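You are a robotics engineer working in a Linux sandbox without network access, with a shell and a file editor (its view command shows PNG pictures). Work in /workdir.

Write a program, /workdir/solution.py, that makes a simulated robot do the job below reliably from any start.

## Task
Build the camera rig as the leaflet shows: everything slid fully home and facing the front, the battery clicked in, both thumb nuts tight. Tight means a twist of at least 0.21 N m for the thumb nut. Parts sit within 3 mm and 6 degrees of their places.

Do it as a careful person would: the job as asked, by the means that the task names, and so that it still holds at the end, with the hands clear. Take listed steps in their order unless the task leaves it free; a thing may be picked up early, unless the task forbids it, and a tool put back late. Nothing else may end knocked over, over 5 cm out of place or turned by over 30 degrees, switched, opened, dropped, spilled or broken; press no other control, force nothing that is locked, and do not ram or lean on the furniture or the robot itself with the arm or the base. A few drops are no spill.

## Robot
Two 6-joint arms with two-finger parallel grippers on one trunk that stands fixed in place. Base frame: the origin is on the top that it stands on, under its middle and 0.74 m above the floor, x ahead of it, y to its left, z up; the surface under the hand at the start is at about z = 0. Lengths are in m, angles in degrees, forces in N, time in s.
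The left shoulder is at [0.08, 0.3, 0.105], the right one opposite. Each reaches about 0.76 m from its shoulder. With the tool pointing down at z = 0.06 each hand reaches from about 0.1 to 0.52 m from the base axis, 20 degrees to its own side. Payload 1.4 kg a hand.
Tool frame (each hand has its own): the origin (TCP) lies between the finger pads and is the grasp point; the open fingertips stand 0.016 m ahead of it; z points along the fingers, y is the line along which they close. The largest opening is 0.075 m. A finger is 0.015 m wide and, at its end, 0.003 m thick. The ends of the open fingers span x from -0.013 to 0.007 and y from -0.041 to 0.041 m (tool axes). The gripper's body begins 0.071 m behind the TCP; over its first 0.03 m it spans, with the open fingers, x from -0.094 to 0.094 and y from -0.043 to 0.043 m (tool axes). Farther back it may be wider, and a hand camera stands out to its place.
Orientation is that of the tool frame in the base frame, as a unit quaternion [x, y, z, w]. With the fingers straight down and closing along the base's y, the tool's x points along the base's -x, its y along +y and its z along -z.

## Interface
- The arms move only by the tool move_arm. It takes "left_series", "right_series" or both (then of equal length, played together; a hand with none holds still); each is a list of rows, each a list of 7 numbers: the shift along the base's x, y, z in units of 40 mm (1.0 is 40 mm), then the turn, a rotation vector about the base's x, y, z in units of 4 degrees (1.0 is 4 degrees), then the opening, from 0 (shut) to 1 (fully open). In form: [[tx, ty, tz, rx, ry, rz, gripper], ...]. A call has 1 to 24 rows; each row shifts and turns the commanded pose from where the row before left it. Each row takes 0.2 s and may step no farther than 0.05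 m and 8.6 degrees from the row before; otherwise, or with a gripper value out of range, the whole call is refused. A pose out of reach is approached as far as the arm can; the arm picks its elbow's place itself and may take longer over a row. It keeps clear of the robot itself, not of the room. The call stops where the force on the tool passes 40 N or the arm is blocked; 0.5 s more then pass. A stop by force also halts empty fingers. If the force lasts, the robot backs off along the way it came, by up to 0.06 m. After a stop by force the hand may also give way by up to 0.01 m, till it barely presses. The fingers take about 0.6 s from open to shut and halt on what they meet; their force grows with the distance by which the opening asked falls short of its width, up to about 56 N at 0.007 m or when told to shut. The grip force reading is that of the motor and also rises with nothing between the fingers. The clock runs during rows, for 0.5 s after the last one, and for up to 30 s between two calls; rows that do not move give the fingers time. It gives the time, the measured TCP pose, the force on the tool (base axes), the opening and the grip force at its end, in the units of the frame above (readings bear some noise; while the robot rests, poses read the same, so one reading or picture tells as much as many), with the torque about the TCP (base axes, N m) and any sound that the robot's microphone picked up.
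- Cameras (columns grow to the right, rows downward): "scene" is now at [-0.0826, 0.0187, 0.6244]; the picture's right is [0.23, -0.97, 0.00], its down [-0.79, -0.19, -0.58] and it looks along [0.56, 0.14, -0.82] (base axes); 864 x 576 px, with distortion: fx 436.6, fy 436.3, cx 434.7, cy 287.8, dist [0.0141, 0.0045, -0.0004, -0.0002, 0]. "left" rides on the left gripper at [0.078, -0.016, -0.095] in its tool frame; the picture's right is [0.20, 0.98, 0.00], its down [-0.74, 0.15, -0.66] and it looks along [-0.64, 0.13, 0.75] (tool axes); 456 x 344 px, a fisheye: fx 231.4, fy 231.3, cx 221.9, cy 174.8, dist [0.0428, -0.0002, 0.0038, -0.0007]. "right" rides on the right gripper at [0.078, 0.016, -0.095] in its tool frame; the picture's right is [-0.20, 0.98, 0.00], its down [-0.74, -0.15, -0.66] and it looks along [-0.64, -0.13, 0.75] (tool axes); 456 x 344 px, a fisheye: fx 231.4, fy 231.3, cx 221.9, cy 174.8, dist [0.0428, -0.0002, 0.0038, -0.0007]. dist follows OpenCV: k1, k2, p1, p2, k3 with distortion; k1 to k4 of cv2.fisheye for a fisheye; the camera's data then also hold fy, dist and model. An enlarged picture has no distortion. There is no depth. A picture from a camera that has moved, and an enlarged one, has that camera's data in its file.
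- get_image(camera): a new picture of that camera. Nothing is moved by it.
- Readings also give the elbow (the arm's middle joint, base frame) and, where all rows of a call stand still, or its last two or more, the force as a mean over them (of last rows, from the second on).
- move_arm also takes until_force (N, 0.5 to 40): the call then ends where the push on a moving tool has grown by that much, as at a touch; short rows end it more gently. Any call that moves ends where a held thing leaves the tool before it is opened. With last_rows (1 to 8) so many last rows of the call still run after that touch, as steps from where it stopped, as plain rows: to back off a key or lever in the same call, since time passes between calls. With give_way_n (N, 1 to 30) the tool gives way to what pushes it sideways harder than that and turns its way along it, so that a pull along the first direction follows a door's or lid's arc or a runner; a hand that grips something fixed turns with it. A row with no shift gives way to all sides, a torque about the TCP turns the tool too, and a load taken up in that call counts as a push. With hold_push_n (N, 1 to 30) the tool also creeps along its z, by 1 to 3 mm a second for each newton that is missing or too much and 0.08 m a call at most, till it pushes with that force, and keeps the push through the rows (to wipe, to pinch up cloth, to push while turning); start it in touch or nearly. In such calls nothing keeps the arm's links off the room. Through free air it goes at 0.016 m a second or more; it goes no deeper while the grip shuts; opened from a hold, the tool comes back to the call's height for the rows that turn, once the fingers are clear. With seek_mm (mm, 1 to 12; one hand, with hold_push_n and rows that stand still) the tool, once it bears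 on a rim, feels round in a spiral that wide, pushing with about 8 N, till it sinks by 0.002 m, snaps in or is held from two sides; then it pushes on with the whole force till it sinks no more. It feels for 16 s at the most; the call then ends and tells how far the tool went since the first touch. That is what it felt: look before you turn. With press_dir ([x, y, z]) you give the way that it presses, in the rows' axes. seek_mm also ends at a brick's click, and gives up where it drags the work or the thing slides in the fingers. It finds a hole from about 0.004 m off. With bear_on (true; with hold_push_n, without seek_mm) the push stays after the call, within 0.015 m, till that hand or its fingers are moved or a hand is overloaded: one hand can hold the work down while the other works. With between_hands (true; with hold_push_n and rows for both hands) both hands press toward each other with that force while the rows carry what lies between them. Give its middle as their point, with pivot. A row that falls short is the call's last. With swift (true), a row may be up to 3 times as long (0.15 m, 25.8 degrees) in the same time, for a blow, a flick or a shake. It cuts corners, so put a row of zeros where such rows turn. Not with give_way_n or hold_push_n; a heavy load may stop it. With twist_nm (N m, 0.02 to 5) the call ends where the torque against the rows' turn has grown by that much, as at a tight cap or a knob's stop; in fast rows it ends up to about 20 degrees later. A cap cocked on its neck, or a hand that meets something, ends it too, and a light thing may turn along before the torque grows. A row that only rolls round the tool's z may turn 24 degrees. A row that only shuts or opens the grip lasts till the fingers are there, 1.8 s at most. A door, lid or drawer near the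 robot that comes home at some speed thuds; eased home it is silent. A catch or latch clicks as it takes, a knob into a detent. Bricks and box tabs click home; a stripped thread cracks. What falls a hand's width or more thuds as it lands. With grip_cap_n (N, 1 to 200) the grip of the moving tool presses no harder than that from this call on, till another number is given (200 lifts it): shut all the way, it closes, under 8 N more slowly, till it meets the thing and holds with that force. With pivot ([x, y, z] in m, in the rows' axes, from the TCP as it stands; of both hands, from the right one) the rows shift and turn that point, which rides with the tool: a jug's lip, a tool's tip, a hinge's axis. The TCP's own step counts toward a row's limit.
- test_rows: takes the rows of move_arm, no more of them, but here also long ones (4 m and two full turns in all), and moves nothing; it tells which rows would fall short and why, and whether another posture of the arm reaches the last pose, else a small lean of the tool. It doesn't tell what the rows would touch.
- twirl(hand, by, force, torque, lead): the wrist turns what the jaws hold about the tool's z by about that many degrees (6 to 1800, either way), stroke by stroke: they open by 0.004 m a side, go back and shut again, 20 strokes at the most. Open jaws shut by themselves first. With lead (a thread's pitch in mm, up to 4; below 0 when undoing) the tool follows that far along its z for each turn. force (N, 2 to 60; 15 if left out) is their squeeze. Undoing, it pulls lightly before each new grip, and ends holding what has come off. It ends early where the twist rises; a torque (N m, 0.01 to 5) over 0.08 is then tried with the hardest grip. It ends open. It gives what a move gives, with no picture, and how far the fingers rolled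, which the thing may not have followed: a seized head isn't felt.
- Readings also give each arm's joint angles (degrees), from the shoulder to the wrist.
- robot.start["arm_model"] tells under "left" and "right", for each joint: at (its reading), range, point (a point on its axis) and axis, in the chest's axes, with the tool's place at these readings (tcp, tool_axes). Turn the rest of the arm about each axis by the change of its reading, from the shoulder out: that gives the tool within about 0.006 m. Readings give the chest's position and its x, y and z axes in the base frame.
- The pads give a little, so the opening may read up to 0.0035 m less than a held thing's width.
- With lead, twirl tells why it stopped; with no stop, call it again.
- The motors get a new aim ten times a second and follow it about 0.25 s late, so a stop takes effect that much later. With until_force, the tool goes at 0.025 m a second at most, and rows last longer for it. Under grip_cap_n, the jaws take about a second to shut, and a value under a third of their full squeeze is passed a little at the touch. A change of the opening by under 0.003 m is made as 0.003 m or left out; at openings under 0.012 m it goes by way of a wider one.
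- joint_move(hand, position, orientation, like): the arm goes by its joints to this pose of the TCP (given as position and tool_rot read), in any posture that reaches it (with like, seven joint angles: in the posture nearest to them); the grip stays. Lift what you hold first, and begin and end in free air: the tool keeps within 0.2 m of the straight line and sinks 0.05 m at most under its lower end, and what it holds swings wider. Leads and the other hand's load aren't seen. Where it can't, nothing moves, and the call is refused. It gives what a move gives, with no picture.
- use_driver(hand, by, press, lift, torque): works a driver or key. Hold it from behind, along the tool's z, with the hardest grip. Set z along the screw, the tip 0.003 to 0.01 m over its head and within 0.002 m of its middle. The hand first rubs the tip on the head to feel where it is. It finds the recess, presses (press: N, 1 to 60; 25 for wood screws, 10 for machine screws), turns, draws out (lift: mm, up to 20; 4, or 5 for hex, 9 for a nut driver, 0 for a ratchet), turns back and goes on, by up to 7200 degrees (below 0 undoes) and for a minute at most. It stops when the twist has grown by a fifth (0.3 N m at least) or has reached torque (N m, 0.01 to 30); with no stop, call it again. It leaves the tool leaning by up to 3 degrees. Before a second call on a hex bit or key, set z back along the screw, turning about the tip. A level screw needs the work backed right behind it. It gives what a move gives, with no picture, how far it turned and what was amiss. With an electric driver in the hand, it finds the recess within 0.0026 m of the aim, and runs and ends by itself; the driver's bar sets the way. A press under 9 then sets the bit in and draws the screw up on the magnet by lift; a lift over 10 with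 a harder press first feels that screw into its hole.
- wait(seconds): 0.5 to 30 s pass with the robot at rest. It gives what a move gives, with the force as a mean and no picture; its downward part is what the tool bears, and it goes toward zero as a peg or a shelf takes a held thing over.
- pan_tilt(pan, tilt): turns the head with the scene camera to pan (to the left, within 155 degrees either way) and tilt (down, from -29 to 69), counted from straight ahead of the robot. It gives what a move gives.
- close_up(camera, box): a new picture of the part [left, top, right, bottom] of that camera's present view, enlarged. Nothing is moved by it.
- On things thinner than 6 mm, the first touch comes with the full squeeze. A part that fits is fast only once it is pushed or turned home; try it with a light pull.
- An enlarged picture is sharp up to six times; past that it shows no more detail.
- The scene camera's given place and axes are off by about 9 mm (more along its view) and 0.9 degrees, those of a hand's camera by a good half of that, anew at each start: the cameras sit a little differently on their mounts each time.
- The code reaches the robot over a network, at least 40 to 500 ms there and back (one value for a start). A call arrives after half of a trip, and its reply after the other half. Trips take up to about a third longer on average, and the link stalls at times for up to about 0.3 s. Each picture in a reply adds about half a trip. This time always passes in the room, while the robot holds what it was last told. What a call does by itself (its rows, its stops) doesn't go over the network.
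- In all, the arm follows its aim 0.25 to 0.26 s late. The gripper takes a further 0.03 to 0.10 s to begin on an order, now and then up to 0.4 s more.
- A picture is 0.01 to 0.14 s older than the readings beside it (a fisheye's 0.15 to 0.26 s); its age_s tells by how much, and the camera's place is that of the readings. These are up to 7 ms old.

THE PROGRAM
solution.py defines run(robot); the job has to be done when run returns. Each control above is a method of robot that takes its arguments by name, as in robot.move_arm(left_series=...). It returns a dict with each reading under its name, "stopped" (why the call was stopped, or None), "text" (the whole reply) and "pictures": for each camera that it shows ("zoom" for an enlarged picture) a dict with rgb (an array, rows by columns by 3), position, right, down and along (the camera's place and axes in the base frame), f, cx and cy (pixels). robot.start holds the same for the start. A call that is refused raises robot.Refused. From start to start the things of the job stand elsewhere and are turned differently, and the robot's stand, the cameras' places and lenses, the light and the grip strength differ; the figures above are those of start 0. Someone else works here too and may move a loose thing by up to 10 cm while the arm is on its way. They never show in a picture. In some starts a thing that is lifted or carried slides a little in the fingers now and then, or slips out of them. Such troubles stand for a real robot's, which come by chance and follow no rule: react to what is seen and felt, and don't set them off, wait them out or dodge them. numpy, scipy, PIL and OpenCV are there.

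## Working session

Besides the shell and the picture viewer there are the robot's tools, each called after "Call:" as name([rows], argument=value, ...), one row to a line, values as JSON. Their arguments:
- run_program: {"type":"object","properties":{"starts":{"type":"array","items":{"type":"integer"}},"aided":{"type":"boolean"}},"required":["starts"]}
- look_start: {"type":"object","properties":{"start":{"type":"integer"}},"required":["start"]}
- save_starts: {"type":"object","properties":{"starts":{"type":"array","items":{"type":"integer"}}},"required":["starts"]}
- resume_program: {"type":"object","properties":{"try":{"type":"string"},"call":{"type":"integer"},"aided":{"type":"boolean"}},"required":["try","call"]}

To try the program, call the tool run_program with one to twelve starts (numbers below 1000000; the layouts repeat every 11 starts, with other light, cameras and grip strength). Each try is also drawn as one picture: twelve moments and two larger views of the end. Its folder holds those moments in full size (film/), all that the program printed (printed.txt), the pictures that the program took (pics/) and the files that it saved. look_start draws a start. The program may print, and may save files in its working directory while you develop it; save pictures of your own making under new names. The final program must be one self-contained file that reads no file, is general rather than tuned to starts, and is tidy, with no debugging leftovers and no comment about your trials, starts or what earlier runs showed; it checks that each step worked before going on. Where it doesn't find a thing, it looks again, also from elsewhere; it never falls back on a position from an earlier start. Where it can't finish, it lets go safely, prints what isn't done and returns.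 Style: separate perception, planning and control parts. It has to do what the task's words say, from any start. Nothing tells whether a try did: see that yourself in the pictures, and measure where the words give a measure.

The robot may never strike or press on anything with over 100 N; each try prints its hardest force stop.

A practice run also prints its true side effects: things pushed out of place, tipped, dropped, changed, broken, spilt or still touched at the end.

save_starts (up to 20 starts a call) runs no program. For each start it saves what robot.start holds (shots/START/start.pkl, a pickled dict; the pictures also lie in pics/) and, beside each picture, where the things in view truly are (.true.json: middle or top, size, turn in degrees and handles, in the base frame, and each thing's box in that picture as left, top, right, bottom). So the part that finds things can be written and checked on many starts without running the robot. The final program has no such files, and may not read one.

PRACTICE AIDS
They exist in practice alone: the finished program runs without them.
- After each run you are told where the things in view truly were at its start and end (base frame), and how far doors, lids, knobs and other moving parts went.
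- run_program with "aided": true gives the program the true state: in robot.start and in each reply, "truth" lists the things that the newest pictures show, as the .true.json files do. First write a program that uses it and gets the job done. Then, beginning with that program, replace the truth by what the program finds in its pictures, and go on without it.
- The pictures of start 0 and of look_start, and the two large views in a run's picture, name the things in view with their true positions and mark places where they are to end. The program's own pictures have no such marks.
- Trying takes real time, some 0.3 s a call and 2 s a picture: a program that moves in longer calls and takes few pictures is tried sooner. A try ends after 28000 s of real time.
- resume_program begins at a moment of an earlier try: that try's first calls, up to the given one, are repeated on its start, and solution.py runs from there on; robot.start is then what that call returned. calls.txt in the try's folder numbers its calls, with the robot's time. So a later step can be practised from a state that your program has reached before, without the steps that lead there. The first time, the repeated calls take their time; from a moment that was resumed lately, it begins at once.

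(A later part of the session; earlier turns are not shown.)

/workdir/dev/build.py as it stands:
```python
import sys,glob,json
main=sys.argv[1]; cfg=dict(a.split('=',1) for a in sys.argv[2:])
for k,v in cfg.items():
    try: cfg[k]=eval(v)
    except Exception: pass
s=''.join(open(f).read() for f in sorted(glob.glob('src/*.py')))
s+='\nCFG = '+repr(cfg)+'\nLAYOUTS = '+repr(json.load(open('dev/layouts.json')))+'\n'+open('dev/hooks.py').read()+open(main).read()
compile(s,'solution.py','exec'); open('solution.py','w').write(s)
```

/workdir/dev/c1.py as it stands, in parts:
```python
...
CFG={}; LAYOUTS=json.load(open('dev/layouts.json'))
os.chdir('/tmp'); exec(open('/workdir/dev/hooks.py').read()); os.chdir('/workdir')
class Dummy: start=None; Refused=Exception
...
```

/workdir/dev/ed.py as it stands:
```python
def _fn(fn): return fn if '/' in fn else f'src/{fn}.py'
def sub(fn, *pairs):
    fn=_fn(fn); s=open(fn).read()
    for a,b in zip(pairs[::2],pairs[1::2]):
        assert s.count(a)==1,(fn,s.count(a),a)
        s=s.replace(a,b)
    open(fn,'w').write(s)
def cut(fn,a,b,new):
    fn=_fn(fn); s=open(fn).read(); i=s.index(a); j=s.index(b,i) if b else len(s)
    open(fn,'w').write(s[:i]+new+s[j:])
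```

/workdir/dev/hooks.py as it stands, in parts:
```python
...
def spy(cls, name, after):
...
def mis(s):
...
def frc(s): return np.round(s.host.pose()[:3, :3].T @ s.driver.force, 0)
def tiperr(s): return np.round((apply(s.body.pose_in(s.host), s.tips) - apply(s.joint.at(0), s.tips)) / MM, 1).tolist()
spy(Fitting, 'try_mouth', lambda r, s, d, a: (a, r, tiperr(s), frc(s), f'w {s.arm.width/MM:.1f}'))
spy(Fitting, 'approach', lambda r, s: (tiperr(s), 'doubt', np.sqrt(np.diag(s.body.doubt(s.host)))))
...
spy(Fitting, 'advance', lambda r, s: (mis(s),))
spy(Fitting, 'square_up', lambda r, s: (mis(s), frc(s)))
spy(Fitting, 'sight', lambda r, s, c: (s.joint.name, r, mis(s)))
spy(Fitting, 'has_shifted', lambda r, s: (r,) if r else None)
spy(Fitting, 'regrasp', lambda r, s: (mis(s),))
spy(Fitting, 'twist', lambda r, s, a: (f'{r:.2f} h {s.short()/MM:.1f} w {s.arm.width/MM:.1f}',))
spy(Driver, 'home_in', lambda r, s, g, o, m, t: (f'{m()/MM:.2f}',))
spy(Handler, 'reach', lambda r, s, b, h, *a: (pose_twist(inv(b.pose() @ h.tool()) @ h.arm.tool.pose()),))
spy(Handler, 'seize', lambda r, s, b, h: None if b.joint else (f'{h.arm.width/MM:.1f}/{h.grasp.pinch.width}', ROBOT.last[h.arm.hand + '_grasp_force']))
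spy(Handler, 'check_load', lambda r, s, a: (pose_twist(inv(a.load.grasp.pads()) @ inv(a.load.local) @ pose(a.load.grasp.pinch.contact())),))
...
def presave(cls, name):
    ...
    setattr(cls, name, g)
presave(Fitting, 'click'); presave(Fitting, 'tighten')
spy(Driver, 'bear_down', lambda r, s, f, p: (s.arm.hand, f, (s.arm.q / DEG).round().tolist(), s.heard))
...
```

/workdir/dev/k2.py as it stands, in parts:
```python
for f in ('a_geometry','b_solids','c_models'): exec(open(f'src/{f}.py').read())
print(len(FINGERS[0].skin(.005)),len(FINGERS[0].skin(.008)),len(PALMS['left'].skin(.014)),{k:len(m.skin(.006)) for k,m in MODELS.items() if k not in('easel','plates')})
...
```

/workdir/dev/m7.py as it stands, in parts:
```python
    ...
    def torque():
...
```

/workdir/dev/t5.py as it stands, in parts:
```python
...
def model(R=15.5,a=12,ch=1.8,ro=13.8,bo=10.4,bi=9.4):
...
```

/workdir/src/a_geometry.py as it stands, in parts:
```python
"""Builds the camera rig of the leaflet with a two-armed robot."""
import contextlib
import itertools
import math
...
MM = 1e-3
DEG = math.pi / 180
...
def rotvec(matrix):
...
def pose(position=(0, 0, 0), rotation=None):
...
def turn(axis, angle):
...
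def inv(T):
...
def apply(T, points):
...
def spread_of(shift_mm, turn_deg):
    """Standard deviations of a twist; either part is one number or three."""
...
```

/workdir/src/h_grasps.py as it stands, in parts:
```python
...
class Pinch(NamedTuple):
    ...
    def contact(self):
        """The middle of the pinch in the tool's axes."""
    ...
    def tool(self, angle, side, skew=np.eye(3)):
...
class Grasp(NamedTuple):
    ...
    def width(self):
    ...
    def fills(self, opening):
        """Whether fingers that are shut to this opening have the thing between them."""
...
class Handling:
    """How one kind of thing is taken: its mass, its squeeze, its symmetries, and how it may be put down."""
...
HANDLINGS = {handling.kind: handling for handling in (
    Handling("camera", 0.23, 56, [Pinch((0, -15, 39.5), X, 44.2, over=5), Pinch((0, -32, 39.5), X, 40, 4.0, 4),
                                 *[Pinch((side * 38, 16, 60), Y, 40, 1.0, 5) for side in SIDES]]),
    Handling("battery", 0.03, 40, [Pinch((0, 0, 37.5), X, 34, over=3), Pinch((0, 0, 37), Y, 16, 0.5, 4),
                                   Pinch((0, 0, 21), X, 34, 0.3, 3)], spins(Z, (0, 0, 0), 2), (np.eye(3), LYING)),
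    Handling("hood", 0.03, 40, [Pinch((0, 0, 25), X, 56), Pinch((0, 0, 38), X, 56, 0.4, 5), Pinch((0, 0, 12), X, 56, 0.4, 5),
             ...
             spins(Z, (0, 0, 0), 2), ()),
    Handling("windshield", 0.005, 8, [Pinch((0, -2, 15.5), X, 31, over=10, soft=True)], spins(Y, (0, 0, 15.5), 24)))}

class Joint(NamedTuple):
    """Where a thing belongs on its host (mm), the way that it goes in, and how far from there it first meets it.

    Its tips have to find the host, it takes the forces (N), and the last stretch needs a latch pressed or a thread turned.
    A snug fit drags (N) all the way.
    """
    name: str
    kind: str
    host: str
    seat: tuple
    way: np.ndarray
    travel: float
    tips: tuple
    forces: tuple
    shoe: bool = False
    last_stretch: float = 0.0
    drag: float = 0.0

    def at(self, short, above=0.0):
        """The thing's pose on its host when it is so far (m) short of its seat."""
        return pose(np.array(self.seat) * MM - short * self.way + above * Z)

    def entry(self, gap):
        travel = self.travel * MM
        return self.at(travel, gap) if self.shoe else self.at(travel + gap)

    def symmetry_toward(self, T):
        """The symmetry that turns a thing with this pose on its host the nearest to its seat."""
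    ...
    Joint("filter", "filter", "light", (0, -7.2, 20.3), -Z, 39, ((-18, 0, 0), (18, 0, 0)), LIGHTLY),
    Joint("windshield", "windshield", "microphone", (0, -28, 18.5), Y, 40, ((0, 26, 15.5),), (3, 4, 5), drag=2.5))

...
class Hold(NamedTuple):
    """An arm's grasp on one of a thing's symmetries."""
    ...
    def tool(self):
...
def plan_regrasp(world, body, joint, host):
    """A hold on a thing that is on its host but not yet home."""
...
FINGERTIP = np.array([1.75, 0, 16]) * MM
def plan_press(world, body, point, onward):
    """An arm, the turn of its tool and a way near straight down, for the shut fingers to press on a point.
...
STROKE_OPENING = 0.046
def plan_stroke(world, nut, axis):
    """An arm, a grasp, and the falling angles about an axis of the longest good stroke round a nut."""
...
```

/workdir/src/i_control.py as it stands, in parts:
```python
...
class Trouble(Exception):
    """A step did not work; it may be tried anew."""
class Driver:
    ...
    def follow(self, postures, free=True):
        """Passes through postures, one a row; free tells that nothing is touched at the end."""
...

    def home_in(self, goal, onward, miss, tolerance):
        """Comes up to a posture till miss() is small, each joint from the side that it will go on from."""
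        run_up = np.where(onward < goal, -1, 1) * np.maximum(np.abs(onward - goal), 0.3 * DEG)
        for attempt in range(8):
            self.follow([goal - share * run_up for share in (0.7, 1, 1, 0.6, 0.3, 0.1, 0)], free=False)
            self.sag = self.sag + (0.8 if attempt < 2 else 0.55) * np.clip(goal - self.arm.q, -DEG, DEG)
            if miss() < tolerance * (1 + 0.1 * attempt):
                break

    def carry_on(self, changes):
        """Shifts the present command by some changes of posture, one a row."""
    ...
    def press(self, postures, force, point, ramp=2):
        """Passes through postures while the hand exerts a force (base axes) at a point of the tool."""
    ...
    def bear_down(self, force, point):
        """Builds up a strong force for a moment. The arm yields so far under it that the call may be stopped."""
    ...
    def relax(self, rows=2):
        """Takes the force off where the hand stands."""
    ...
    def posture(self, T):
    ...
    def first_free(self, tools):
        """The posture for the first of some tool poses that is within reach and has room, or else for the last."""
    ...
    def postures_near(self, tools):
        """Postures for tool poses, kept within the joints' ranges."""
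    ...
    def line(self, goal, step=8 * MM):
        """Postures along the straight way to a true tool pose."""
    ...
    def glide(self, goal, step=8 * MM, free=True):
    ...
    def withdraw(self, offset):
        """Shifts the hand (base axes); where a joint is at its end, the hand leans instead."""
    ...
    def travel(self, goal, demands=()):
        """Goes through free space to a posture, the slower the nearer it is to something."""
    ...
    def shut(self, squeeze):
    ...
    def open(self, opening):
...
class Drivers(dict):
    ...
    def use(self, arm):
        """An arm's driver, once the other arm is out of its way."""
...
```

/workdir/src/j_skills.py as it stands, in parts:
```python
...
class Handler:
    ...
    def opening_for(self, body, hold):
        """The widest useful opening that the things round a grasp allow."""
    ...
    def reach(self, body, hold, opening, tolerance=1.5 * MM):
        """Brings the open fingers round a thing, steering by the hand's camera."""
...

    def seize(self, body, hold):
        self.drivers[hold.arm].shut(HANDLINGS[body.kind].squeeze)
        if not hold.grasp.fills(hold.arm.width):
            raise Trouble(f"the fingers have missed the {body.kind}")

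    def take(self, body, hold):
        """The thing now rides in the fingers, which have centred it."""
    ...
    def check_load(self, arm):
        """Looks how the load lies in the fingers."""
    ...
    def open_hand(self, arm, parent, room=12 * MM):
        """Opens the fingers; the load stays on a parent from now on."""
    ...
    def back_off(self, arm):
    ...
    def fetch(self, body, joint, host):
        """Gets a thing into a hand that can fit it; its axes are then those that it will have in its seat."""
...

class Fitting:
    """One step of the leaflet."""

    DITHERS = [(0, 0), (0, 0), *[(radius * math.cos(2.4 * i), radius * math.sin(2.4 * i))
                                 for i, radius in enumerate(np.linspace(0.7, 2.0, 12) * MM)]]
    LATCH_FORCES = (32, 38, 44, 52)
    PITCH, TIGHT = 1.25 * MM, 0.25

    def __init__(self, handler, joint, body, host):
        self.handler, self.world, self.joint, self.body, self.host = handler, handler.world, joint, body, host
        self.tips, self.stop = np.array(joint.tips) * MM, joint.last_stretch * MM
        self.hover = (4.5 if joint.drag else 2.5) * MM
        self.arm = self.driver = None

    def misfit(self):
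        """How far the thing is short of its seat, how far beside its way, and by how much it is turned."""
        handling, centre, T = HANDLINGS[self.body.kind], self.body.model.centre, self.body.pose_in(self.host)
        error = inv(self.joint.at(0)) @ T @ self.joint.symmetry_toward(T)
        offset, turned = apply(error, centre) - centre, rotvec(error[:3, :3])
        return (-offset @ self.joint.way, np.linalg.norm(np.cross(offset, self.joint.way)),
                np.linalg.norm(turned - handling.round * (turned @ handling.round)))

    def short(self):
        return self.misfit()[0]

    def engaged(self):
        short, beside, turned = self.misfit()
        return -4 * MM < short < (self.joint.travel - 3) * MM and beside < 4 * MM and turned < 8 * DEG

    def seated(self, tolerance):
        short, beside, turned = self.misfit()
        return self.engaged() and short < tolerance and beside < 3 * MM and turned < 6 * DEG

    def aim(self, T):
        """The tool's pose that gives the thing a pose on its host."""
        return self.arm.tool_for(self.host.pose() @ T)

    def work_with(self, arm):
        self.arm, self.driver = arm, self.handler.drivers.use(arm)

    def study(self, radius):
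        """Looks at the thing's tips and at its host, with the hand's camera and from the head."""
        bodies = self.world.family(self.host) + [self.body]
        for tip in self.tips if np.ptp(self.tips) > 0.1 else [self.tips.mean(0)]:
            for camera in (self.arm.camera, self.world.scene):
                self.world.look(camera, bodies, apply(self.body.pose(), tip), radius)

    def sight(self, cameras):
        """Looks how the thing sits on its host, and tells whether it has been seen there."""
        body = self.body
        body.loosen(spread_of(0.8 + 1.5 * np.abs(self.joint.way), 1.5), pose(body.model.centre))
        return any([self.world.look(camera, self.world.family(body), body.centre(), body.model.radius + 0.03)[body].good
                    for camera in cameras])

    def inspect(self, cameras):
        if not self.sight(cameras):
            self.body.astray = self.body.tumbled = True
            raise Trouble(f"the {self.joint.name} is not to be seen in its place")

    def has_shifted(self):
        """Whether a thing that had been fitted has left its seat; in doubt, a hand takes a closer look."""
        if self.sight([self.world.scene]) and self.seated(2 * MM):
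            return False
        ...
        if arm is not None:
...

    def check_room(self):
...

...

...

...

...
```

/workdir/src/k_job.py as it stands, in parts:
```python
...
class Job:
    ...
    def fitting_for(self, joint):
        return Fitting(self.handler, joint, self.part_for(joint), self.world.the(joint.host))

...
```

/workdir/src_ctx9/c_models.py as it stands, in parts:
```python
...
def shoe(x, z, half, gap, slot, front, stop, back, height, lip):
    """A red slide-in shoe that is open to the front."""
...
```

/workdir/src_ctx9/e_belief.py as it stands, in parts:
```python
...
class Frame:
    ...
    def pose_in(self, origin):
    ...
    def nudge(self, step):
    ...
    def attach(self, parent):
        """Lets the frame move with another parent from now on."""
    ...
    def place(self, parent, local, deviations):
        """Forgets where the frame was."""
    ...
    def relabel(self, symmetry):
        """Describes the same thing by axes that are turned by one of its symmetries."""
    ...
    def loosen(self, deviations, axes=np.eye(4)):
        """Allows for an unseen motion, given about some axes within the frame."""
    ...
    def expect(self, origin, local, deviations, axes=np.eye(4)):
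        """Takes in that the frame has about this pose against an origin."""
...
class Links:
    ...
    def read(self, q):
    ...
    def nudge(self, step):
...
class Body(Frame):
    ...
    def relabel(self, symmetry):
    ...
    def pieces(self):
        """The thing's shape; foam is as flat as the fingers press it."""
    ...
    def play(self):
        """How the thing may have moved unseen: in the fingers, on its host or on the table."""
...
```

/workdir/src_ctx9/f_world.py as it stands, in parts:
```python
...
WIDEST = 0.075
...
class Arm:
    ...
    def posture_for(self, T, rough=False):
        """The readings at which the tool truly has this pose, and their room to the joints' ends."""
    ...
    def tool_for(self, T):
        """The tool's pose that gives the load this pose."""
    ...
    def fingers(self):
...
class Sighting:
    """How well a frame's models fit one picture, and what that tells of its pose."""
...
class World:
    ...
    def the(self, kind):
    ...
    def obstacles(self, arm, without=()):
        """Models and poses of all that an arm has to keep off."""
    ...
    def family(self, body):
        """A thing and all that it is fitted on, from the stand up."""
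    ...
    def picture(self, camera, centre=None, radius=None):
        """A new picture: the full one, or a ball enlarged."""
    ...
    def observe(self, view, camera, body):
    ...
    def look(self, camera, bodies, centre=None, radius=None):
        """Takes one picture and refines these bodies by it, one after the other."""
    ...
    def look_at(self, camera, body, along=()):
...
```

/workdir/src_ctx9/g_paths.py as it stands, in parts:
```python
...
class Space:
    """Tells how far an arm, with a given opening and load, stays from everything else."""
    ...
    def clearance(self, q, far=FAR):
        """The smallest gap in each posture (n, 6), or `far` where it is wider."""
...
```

```bash
cd /workdir && cat > /tmp/e4.py <<'E'
exec(open('dev/ed.py').read())
cut('j_skills', "class Fitting:", None, '''class Fitting:
    """One step of the leaflet: a thing is brought to its host and slid straight home."""

    DITHERS = [(0, 0), (0, 0), *[(radius * math.cos(2.4 * i), radius * math.sin(2.4 * i))
                                 for i, radius in enumerate(np.linspace(0.7, 2.0, 12) * MM)]]
    HOVER, DRAG, RECHECK = 2.5 * MM, 0.5, 3

    def __init__(self, handler, joint, body, host):
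        self.handler, self.world, self.joint, self.body, self.host = handler, handler.world, joint, body, host
        self.tips, self.travel, self.stop = np.array(joint.tips) * MM, joint.travel * MM, joint.last_stretch * MM
        self.arm = self.driver = None

    def misfit(self):
        """How far the thing is short of its seat, how far beside its way, and by how much it is turned."""
        handling, centre, T = HANDLINGS[self.body.kind], self.body.model.centre, self.body.pose_in(self.host)
        error = inv(self.joint.at(0)) @ T @ self.joint.symmetry_toward(T)
        offset, turned = apply(error, centre) - centre, rotvec(error[:3, :3])
        return (-offset @ self.joint.way, np.linalg.norm(np.cross(offset, self.joint.way)),
                np.linalg.norm(turned - handling.round * (turned @ handling.round)))

    def short(self):
        return self.misfit()[0]

    def engaged(self):
        short, beside, turned = self.misfit()
        return -8 * MM < short < self.travel - 3 * MM and beside < (4.5 if self.joint.shoe else 7) * MM and turned < 12 * DEG

    def seated(self, tolerance):
        short, beside, turned = self.misfit()
        return -4 * MM < short < tolerance and beside < 3 * MM and turned < 6 * DEG

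    def aim(self, T):
        """The tool's pose that gives the thing a pose on its host."""
        return self.arm.tool_for(self.host.pose() @ T)

    def work_with(self, arm):
        self.arm, self.driver = arm, self.handler.drivers.use(arm)

    def study(self, radius):
        """Looks at the thing's tips and at its host, with the hand's camera and from the head."""
        bodies = self.world.family(self.host) + [self.body]
        for tip in self.tips if np.ptp(self.tips) > 0.1 else [self.tips.mean(0)]:
            for camera in (self.arm.camera, self.world.scene):
                self.world.look(camera, bodies, apply(self.body.pose(), tip), radius)

    def sight(self, cameras):
        """Looks how the thing sits on its host, and tells whether it has been seen there."""
        body = self.body
        body.loosen(spread_of(0.8 + 1.5 * np.abs(self.joint.way), 1.5), pose(body.model.centre))
        return any([self.world.look(camera, self.world.family(body), body.centre(), body.model.radius + 0.03)[body].good
                    for camera in cameras])

    def inspect(self, arm):
        if not self.sight([arm.camera, self.world.scene]):
            self.body.astray = self.body.tumbled = True
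            raise Trouble(f"the {self.joint.name} is not to be seen in its place")

    def has_shifted(self):
        """Whether a thing that had been fitted has left its seat; in doubt, a hand takes a closer look."""
        if self.sight([self.world.scene]) and self.seated(2 * MM):
            return False
        arm = self.handler.scout.look_at(self.body, self.world.arms, 0.25, 0.04, [self.world.scene.pose()[:3, 3]])
        if arm is not None:
            self.inspect(arm)
        return not self.seated(2 * MM)

    def check_room(self):
        """Makes sure that the hand can follow the thing all the way, as that lies in the fingers now."""
        q, room = self.arm.posture_for(np.array([self.aim(self.joint.entry(6 * MM)), self.aim(self.joint.at(self.stop))]))
        space = Space(self.arm, self.world.obstacles(self.arm), self.world.wall, self.arm.width)
        if room.min() < -3 * DEG or space.clearance(q).min() < -5 * MM:
            raise Trouble(f"the {self.body.kind} has moved too far in the fingers")

    def approach(self):
        self.check_room()
        self.driver.travel(self.driver.first_free([self.aim(self.joint.entry(gap)) for gap in (0.022, 0.016, 0.01)]))
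        self.handler.check_load(self.arm)
        self.world.look(self.arm.camera, self.world.family(self.host) + [self.body])
        self.study(0.06)
        self.check_room()
        self.driver.glide(self.aim(self.joint.entry(self.HOVER + 3.5 * MM)), 5 * MM)
        self.study(0.04)

    def push(self, postures, force, down=1.0):
        """Moves on while pushing along the way; a foot is held down in its shoe, and a host is held home in its own."""
        effort = force * self.joint.way - self.joint.shoe * down * Z
        if self.joint.way[2] and self.host.joint is not None and self.host.joint.shoe:
            effort = effort + (0.4 + 0.2 * force) * Y
        self.driver.press(postures, self.host.pose()[:3, :3] @ effort, apply(self.body.local, self.tips.mean(0)))

    def slide_to(self, short, down=1.0):
        self.push(self.driver.line(self.aim(self.joint.at(short)), 3.5 * MM), self.DRAG + 0.4 * down * self.joint.shoe, down)

    def wiggle(self, force, down=1.0):
        middle = pose(apply(self.body.local, self.tips.mean(0)))
        angle = min(2 * DEG, 1.5 * MM / (np.ptp(self.tips[:, 0]) / 2 + MM))
        tools = [self.arm.tool.pose() @ middle @ turn(axis, side * angle) @ inv(middle)
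                 for axis in self.body.local[:3, :3].T for side in (1, 1, -1, -1, 0)]
        self.push(self.driver.postures_near(tools), force, down)

    def touch_mouth(self, dither):
        """Lines the tips up just before the host and moves them on into it, or down before a shoe."""
        joint, driver = self.joint, self.driver
        onward = -Z if joint.shoe else joint.way
        hover = pose(dither[0] * X + dither[1] * np.cross(onward, X) * (not joint.shoe)) @ joint.entry(self.HOVER)

        def misses():
            return apply(self.body.pose_in(self.host), self.tips) - apply(hover, self.tips)

        goal, inside = driver.posture(np.array([self.aim(hover), self.aim(pose(8 * MM * onward) @ hover)]))
        driver.home_in(goal, inside, lambda: np.linalg.norm(np.cross(misses(), onward), axis=1).max(),
                       (1.0 if joint.shoe else 0.45) * MM)
        depth = self.HOVER + (2 if joint.shoe else 6) * MM - misses().mean(0) @ onward
        driver.carry_on(np.outer(np.linspace(0, depth / (8 * MM), 6)[1:], inside - goal))

    def is_in(self, depth, look):
        """Whether the thing has gone in so far; a look may show that it is in farther than reckoned."""
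        if self.short() > self.travel - depth and look:
            self.study(0.04)
            depth += MM
        return self.short() < self.travel - depth

    def goes_in(self, attempt):
        return self.is_in(3 * MM, attempt % 3 == 0)

    def enter(self):
        for attempt, dither in enumerate(self.DITHERS):
            self.touch_mouth(dither)
            if self.goes_in(attempt):
                return
            self.draw_out(self.HOVER + 2.5 * MM)
            if (attempt - 1) % self.RECHECK == 0:
                self.handler.check_load(self.arm)
                self.study(0.04)
        raise Trouble(f"the {self.joint.name} does not go in")

    def draw_out(self, gap):
        """Takes the thing back the way that it came."""
        for T in [self.joint.at(self.travel)] * self.joint.shoe + [self.joint.entry(gap)]:
            self.driver.glide(self.aim(T), 4 * MM, free=False)

    def advance(self):
        """Slides the thing on till it is home; where it sticks, it is rocked and pushed harder."""
        forces = list(self.joint.forces)
        while forces and self.short() > self.stop + MM:
            before = self.short()
            step = min(before - self.stop + 2 * MM, 0.025 if self.joint.way[2] else 0.012)
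            self.slide_to(before - step)
            if before - self.short() < 0.35 * step and self.short() > self.stop + MM:
                self.wiggle(forces.pop(0))
        self.push([self.arm.q] * 2, self.joint.forces[0])
        self.driver.relax()

    def drive_home(self):
        body = self.body
        for _ in range(3):
            self.advance()
            body.loosen(0.2 * np.sqrt(np.diag(body.play())))
            self.world.look(self.arm.camera, self.world.family(self.host) + [body], body.centre(), body.model.radius + 0.02)
            if self.short() < self.stop + 2 * MM:
                break
        if self.short() > self.stop + 5 * MM:
            raise Trouble(f"the {self.joint.name} sticks on its way")
        self.release()

    def release(self):
        self.handler.open_hand(self.arm, self.host)
        self.body.joint = self.joint
        self.handler.back_off(self.arm)
        self.inspect(self.arm)

    def regrasp(self, squeeze=None):
        hold = plan_regrasp(self.world, self.body, self.joint, self.host)
        if hold is None:
            raise Trouble(f"no grasp reaches the {self.joint.name} where it sits")
        self.body.relabel(self.joint.symmetry_toward(self.body.pose_in(self.host)))
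        self.work_with(hold.arm)
        self.handler.reach(self.body, hold, self.handler.opening_for(self.body, hold))
        self.handler.seize(self.body, hold, squeeze)
        self.handler.take(self.body, hold)
        self.body.relabel(inv(hold.symmetry))

    def mend(self):
        """Takes hold of a thing that is on its host, and drives it home."""
        self.regrasp()
        self.drive_home()

    def finish(self, tolerance):
        """Does what is to do once the thing has been slid on, and tells within what it should then be of its seat."""
        if self.seated(tolerance):
            return tolerance
        self.mend()
        return 3 * MM

    def break_off(self):
        """Leaves the thing on its host if it is well in, or else takes it back out."""
        short, beside, _ = self.misfit()
        held = self.body.grasp.fills(self.arm.width)
        self.driver.relax()
        if self.engaged() and (short < 0.6 * self.travel or not held):
            self.release()
        elif short < self.travel + 0.01 and beside < 0.015 and held:
            self.draw_out(0.015)

    def run(self, tolerance):
        """Does what is still to do of the step."""
        holder = next((arm for arm in self.world.arms if arm.load is self.body), None)
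        if holder is not None or not self.engaged():
            self.work_with(holder or self.handler.fetch(self.body, self.joint, self.host))
            self.approach()
            self.enter()
            self.drive_home()
        if not (self.engaged() and self.seated(self.finish(tolerance))):
            raise Trouble(f"the {self.joint.name} does not sit as it should")
        self.body.expect(self.host, self.joint.at(0) @ inv(self.joint.symmetry_toward(self.body.pose_in(self.host))),
                         spread_of(0.7, 1.5 + 90 * np.abs(HANDLINGS[self.body.kind].round)), pose(self.body.model.centre))


class Shoeing(Fitting):
    """A foot is set down before its shoe and slid in."""

    DITHERS = Fitting.DITHERS[:7]

    def goes_in(self, attempt):
        down = min(1.5 + attempt, 6)
        self.slide_to(self.travel - 0.011, down)
        if self.short() > self.travel - 7 * MM:
            self.wiggle(self.joint.forces[0], down)
        return self.is_in(6 * MM, attempt % 3 == 0)


class Latching(Fitting):
    """The thing slides in as far as its latch and is then pressed home."""

    FORCES = (32, 38, 44, 52)

    def click(self):
        """Presses the thing into its latch with the shut fingers."""
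        def top():
            return apply(self.body.pose(), self.body.model.high * Z)

        def aim(height):
            return pose(top() + height * Z, rotation) @ pose(-FINGERTIP)

        plan = plan_press(self.world, self.body, top(), self.host.pose()[:3, :3] @ Y)
        if plan is None:
            raise Trouble(f"no finger reaches the {self.joint.name}")
        arm, rotation, way = plan
        self.work_with(arm)
        driver = self.driver
        driver.travel(driver.first_free([aim(0.02), aim(0.012)]))
        self.world.look(arm.camera, self.world.family(self.body), self.body.centre(), 0.05)
        driver.shut(20)
        driver.heard = ""
        for force in self.FORCES:
            driver.glide(aim(4 * MM), 5 * MM, force == self.FORCES[0])
            driver.glide(aim(-MM), 2 * MM, free=False)
            driver.bear_down(force * way, FINGERTIP)
            if "snap" in driver.heard or "click" in driver.heard:
                break
        driver.withdraw(0.03 * Z)
        driver.open(WIDEST)
        self.body.nudge(np.concatenate([-self.short() * Z / 2, np.zeros(3)]))
        self.body.loosen(spread_of([0, 0, 5], 0))
        self.inspect(arm)

    def finish(self, tolerance):
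        if self.short() > self.stop + 4 * MM:
            self.mend()
        if self.short() > tolerance:
            self.click()
        return tolerance


class Screwing(Fitting):
    """A nut is set on its rod and turned down."""

    PITCH, TIGHT = 1.25 * MM, 0.25

    def twist(self, axis):
        """The torque about an upright axis that the tool reads."""
        return (self.driver.moment + np.cross(self.arm.tool.pose()[:3, 3] - axis[:3, 3], self.driver.force))[2]

    def tighten(self):
        """Turns the nut down stroke by stroke, till two strokes running meet the torque."""
        def axis():
            return self.host.pose() @ self.joint.at(max(0.0, self.short()))

        def arc():
            return self.driver.posture(np.array([axis() @ turn(Z, angle) @ grasp.tool for angle in angles]))

        def stroke(down):
            postures = arc()
            self.driver.press([*postures[1:], postures[-1]], -down * Z, grasp.pinch.contact())
            return self.twist(axis())

        body, plan = self.body, plan_stroke(self.world, self.body, axis())
        if plan is None:
            raise Trouble(f"no hand can turn the {self.joint.name}")
        arm, grasp, angles = plan
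        self.work_with(arm)
        middle = len(angles) // 2
        hold = Hold(arm, grasp, inv(body.pose()) @ axis() @ turn(Z, angles[middle]))
        self.handler.reach(body, hold, STROKE_OPENING)
        self.driver.follow(arc()[middle::-1])
        idle, sinking, met = stroke(0.0), self.PITCH * np.ptp(angles) / (2 * math.pi), 0
        for count in range(int(2 * self.stop / sinking) + 4):
            self.driver.follow(arc()[-2::-1])
            if count % 3 == 0:
                body.loosen(spread_of([0.2, 0.2, 0.6], 0.3))
                self.world.look(arm.camera, [self.host, self.world.the("bar"), body], body.centre(), 0.04)
            self.handler.seize(body, hold)
            met = met + 1 if stroke(1.0) - idle > self.TIGHT else 0
            self.driver.relax()
            self.driver.open(STROKE_OPENING)
            body.nudge(np.concatenate([-np.clip(self.short(), 0, sinking) * Z, np.zeros(3)]))
            if met == 2:
                break
        self.driver.follow(arc()[:middle - 1:-1], free=False)
        self.handler.back_off(arm)
        self.inspect(arm)
        if met < 2:
            raise Trouble(f"the {self.joint.name} does not get tight")

    def finish(self, tolerance):
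        if self.short() > self.stop + 4 * MM:
            self.mend()
        self.tighten()
        return 3 * MM


class Sleeving(Fitting):
    """Foam is worked over its host. The fingers flatten its mouth till the host has spread that, and it slides in them."""

    DITHERS = Fitting.DITHERS[:5]
    HOVER, DRAG, RECHECK, FIRM_SQUEEZE = 4.5 * MM, 2.5, 1, 22

    def is_spread(self):
        return self.arm.width > self.body.grasp.width() - 2.5 * MM

    def goes_in(self, attempt):
        """Rocks the mouth on the host, harder and harder, till it spreads."""
        for force in np.array(self.joint.forces) + min(attempt / 2, 1.5):
            if not self.is_spread() and self.short() > self.travel / 2:
                self.wiggle(force)
        self.driver.relax()
        return self.is_spread() and self.misfit()[1] < 0.012

    def sight(self, cameras):
        """Tries the foam at places all along its host, since its outline tells little of how far on it is."""
        def put(short):
            body.place(self.host, self.joint.at(short), spread_of(0.8 + 2.2 * np.abs(self.joint.way), 2))

        def evidence(short):
            put(short)
            return sum(Sighting(world, view, camera, body, body.pieces()).evidence for camera, view in views)

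        world, body, parent, local = self.world, self.body, self.body.parent, self.body.local
        middle = apply(self.host.pose() @ self.joint.at(self.travel / 3), body.model.centre)
        views = [(camera, world.picture(camera, middle, body.model.radius + 0.035)) for camera in cameras]
        for (camera, view), host in itertools.product(views, world.family(self.host)):
            world.observe(view, camera, host)
        put(max(np.arange(0, self.travel, 6 * MM), key=evidence))
        if not any([world.observe(view, camera, body).good for camera, view in views]):
            body.place(parent, local, spread_of(3, 3))
            return False
        body.attach(parent)
        return True

    def askew(self):
        """How far the foam lies beside its place on the rig, as its host has play in its shoe."""
        centre = self.body.model.centre
        return np.linalg.norm(np.cross(apply(inv(self.square_seat()) @ self.body.pose(), centre) - centre, self.joint.way))

    def square_seat(self):
        return self.host.parent.pose() @ self.host.joint.at(0) @ self.joint.at(0)

    def seated(self, tolerance):
        return super().seated(tolerance) and self.askew() < tolerance + 0.5 * MM

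    def advance(self):
        """Slides the foam on till the hand is at its place or is held up."""
        for _ in range(6):
            before = self.short()
            self.slide_to(max(before - 7 * MM, -MM))
            if self.short() < 0 or before - self.short() < 2 * MM:
                break
        self.driver.relax()

    def drive_home(self):
        self.world.look(self.arm.camera, self.world.family(self.host), self.host.centre(), 0.06)
        for _ in range(2):
            self.advance()
            if self.sight([self.arm.camera, self.world.scene]) and self.short() < 0.6 * self.travel:
                return self.release()
            self.wiggle(self.joint.forces[0])
        raise Trouble(f"the {self.joint.name} sticks on its way")

    def mend(self):
        """Takes a firm hold, which the host inside now allows, slides the foam home and turns both to the front."""
        self.regrasp(self.FIRM_SQUEEZE)
        self.advance()
        seat = self.square_seat()
        goal, onward = self.driver.posture(self.arm.tool_for(np.array([seat @ pose(k * MM * self.joint.way) for k in (0, 1)])))
        self.driver.home_in(goal, onward, self.askew, 0.8 * MM, 3)
        self.driver.carry_on(np.outer([1, 2, 3], onward - goal))
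        self.driver.relax()
        self.release()


FITTINGS = dict(camera=Shoeing, light=Shoeing, microphone=Shoeing, battery=Latching, nut=Screwing, windshield=Sleeving)
''')
sub('j_skills', """    def seize(self, body, hold):
        self.drivers[hold.arm].shut(HANDLINGS[body.kind].squeeze)""", """    def seize(self, body, hold, squeeze=None):
        self.drivers[hold.arm].shut(squeeze or HANDLINGS[body.kind].squeeze)""")
sub('k_job', "return Fitting(self.handler", "return FITTINGS.get(joint.kind, Fitting)(self.handler")
sub('i_control', "miss, tolerance):", "miss, tolerance, attempts=8):", "for attempt in range(8):", "for attempt in range(attempts):")
sub('a_geometry', "import contextlib\n", "")
sub('h_grasps', """    A snug fit drags (N) all the way.
""", "", """    drag: float = 0.0
""", "", "(3, 4, 5), drag=2.5)", "(3, 4, 5, 6))", 'Handling("windshield", 0.005, 8,', 'Handling("windshield", 0.005, 13,')
sub('dev/hooks.py', "spy(Fitting, 'try_mouth', lambda r, s, d, a: (a, r, tiperr(s), frc(s), f'w {s.arm.width/MM:.1f}'))",
"for _c in (Fitting, Shoeing, Sleeving): spy(_c, 'goes_in', lambda r, s, a: (a, r, tiperr(s), frc(s), f'w {s.arm.width/MM:.1f}'))",
"spy(Fitting, 'square_up', lambda r, s: (mis(s), frc(s)))\n", "spy(Sleeving, 'sight', lambda r, s, c: (s.joint.name, r, mis(s), f'askew {s.askew()/MM:.1f}'))\n",
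"spy(Fitting, 'regrasp', lambda r, s: (mis(s),))", "spy(Fitting, 'regrasp', lambda r, s, *a: (mis(s), f'w {s.arm.width/MM:.1f}'))",
"spy(Fitting, 'twist'", "spy(Screwing, 'twist'", "lambda r, s, g, o, m, t:", "lambda r, s, g, o, m, *t:", "lambda r, s, b, h: None if b.joint", "lambda r, s, b, h, *a: None if b.joint",
"presave(Fitting, 'click'); presave(Fitting, 'tighten')", "presave(Latching, 'click'); presave(Screwing, 'tighten')")
E
python3 /tmp/e4.py && python3 dev/build.py dev/m10.py state=046_start104/state_filter.pkl setbacks=3 && python3 -c "
import ast,sys
exec(open('dev/c1.py').read()); print('ok')"
```

```text
ok
```

```bash
cd /workdir && ls src dev && wc -l src/*.py && tail -30 solution.py && ls runs | tail -15
```

```text
dev:
a1.py
a2.py
a3.py
a4.py
a5.py
a6.py
a7.py
a8.py
arm_008_start12.pkl
arm_008_start14.pkl
arm_008_start15.pkl
arm_008_start17.pkl
b1.py
b2.py
b3.py
b4.py
build.py
c1.py
c2.pkl
c2.py
c3.py
c4.pkl
c4.py
c5.py
c6.py
cal1.pkl
cal1.py
d1.py
d2.py
d3.py
data.py
e1.py
ed.py
env.py
exp1.py
exp2.py
exp3.py
exp4.py
exp5.py
exp6.py
f1.py
f2.py
fine_010_start12.pkl
fine_010_start23.pkl
fs.py
g1.py
hooks.py
k0.py
k1.py
k2.py
layouts.json
leaf.py
lg.sh
m1.py
m10.py
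m11.py
m12.py
m13.py
m14.py
m2.py
m3.py
m4.py
m5.py
m6.py
m7.py
m8.py
m9.py
mini.py
mini2.py
mounts.pkl
nut_head.py
obs.py
ov.py
p1.py
p2.py
p3.py
par.json
q.py
rect.py
s1.py
s2.py
sh.py
shapes.py
show.py
stitch.py
t1.py
t2.py
t3.py
t4.py
t5.py
t6.py
t7.py
tune.py
v1.py
v2.py
v3.py
v4.py
v5.py
v6.py
v7.py
x1.py
x2.py
z1.py

src:
a_geometry.py
b_solids.py
c_models.py
d_vision.py
d_wsearch.py
e_belief.py
f_world.py
f_xfinder.py
g_paths.py
h_grasps.py
h_looks.py
i_control.py
i_scout.py
j_skills.py
k_job.py
   211 src/a_geometry.py
   259 src/b_solids.py
   117 src/c_models.py
   247 src/d_vision.py
   142 src/d_wsearch.py
   227 src/e_belief.py
   289 src/f_world.py
   254 src/f_xfinder.py
   146 src/g_paths.py
   539 src/h_grasps.py
    54 src/h_looks.py
   242 src/i_control.py
   137 src/i_scout.py
   571 src/j_skills.py
   115 src/k_job.py
  3550 total
    out = []
    for b in (s.body, s.host):
        t = truth_of(b); out.append(None if t is None else (np.round(np.array(t['centre']) * 1e3, 1).tolist(), t.get('yaw')))
    return f'TRUE {out} belief {(s.body.centre() * 1e3).round(1)}'
spy(Fitting, 'push', lambda r, s, *a: (peek(s),) if CFG.get('peek') else None)
class Stop(BaseException): pass
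_fit = Job.fit
def _f(s, joint, tol):
    if s.fitting is None and (s.done or ['start'])[-1] not in s.__dict__.setdefault('saved', []):
        s.saved.append((s.done or ['start'])[-1]); save(s, s.saved[-1])
        if CFG.get('until') == s.saved[-1]: raise Stop
    say('=====', joint.name, f'cpu {time.process_time():.0f}', time.strftime('%H:%M:%S'))
    if s.world.setbacks > CFG.get('setbacks', 99): raise Stop
    _fit(s, joint, tol)
Job.fit = _f
def run(robot):
    global ROBOT
    ROBOT = Counted(robot)
    if 'state' in CFG: job = load('/workdir/runs/' + CFG['state'])
    else:
        if robot.start.get('truth'): TRUE.extend(layout_of(robot))
        job = Job(ROBOT)
    JOB.append(job)
    try:
        if 'state' in CFG: job.scout.start = lambda: None
        if CFG.get('until') == 'found':
            job.persist(job.scout.start, 1); job.persist(lambda: job.scout.find_missing(8), 1); say('END', [f'{b.kind[:4]} {off(b.kind, b.pose())} c{b.certainty:.0f}' for b in job.world.known()], 'MISSING', [b.kind for b in job.world.missing()])
        else: job.run()
    except Stop: pass
    say('FINISHED', job.done, f'cpu {time.process_time():.0f}', time.strftime('%H:%M:%S'))
046_start106
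046_start107
047_start105
048_start105
049_start105
050_start105
051_start105
052_start105
053_start104
054_start104
055_start104
056_start104
057_start104
058_start104
059_start105
```

Call:
resume_program(try="046_start104", call=832)

```text
start 104: the program ran to its end; ended at 2076 s after 234 calls; force stops 0; side effects: vr muff is still touched; picture: runs/060_start104/film.png
truly, at the start (base frame, m): rig stand middle [0.427, 0.301, 0.082], turned -89.0 degrees; compact camera middle [0.453, 0.545, 0.035], turned -3.0 degrees; lens hood middle [0.278, 0.607, 0.025], turned -20.0 degrees; wooden grip middle [0.416, 0.763, 0.048], turned 52.0 degrees; wooden grip middle [0.181, 0.18, 0.048], turned 27.0 degrees; top bar middle [0.202, 0.373, 0.009], turned -82.0 degrees; camera light middle [0.465, 0.039, 0.03], turned 14.0 degrees; colour filter middle [0.382, 0.075, 0.034], turned -85.0 degrees; shotgun microphone middle [0.317, 0.048, 0.024], turned 13.0 degrees; foam windshield middle [0.483, -0.107, 0.015], turned 158.0 degrees; camera battery middle [0.356, 0.533, 0.008], turned 6.0 degrees; thumb nut middle [0.411, 0.463, 0.008], turned -126.0 degrees; thumb nut middle [0.292, 0.268, 0.008], turned 46.0 degrees; filter holder middle [0.382, 0.075, 0.011], turned -85.0 degrees
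truly, at the end (base frame, m): rig stand middle [0.428, 0.301, 0.082], turned -89.0 degrees; compact camera middle [0.416, 0.301, 0.075], turned -89.0 degrees; lens hood middle [0.379, 0.301, 0.079], turned -89.0 degrees; wooden grip middle [0.435, 0.196, 0.087], turned -73.0 degrees; wooden grip middle [0.431, 0.406, 0.087], turned 17.0 degrees; top bar middle [0.421, 0.302, 0.144], turned -89.0 degrees; camera light middle [0.43, 0.348, 0.177], turned -89.0 degrees; colour filter middle [0.424, 0.348, 0.195], turned -89.0 degrees; shotgun microphone middle [0.427, 0.257, 0.171], turned -90.0 degrees; foam windshield middle [0.351, 0.259, 0.179], turned -87.0 degrees; camera battery middle [0.433, 0.274, 0.104], turned 91.0 degrees; thumb nut middle [0.431, 0.406, 0.154], turned -24.0 degrees; thumb nut middle [0.435, 0.196, 0.154], turned -88.0 degrees; filter holder middle [0.38, 0.077, 0.011], turned -85.0 degrees; rig leaflet middle [0.664, 0.3, 0.273], turned -90.0 degrees
Setback: the windshield does not lie in the fingers as it should.
Setback: the windshield has moved too far in the fingers.
Setback: the windshield does not go in.
Setback: the windshield does not go in.
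```

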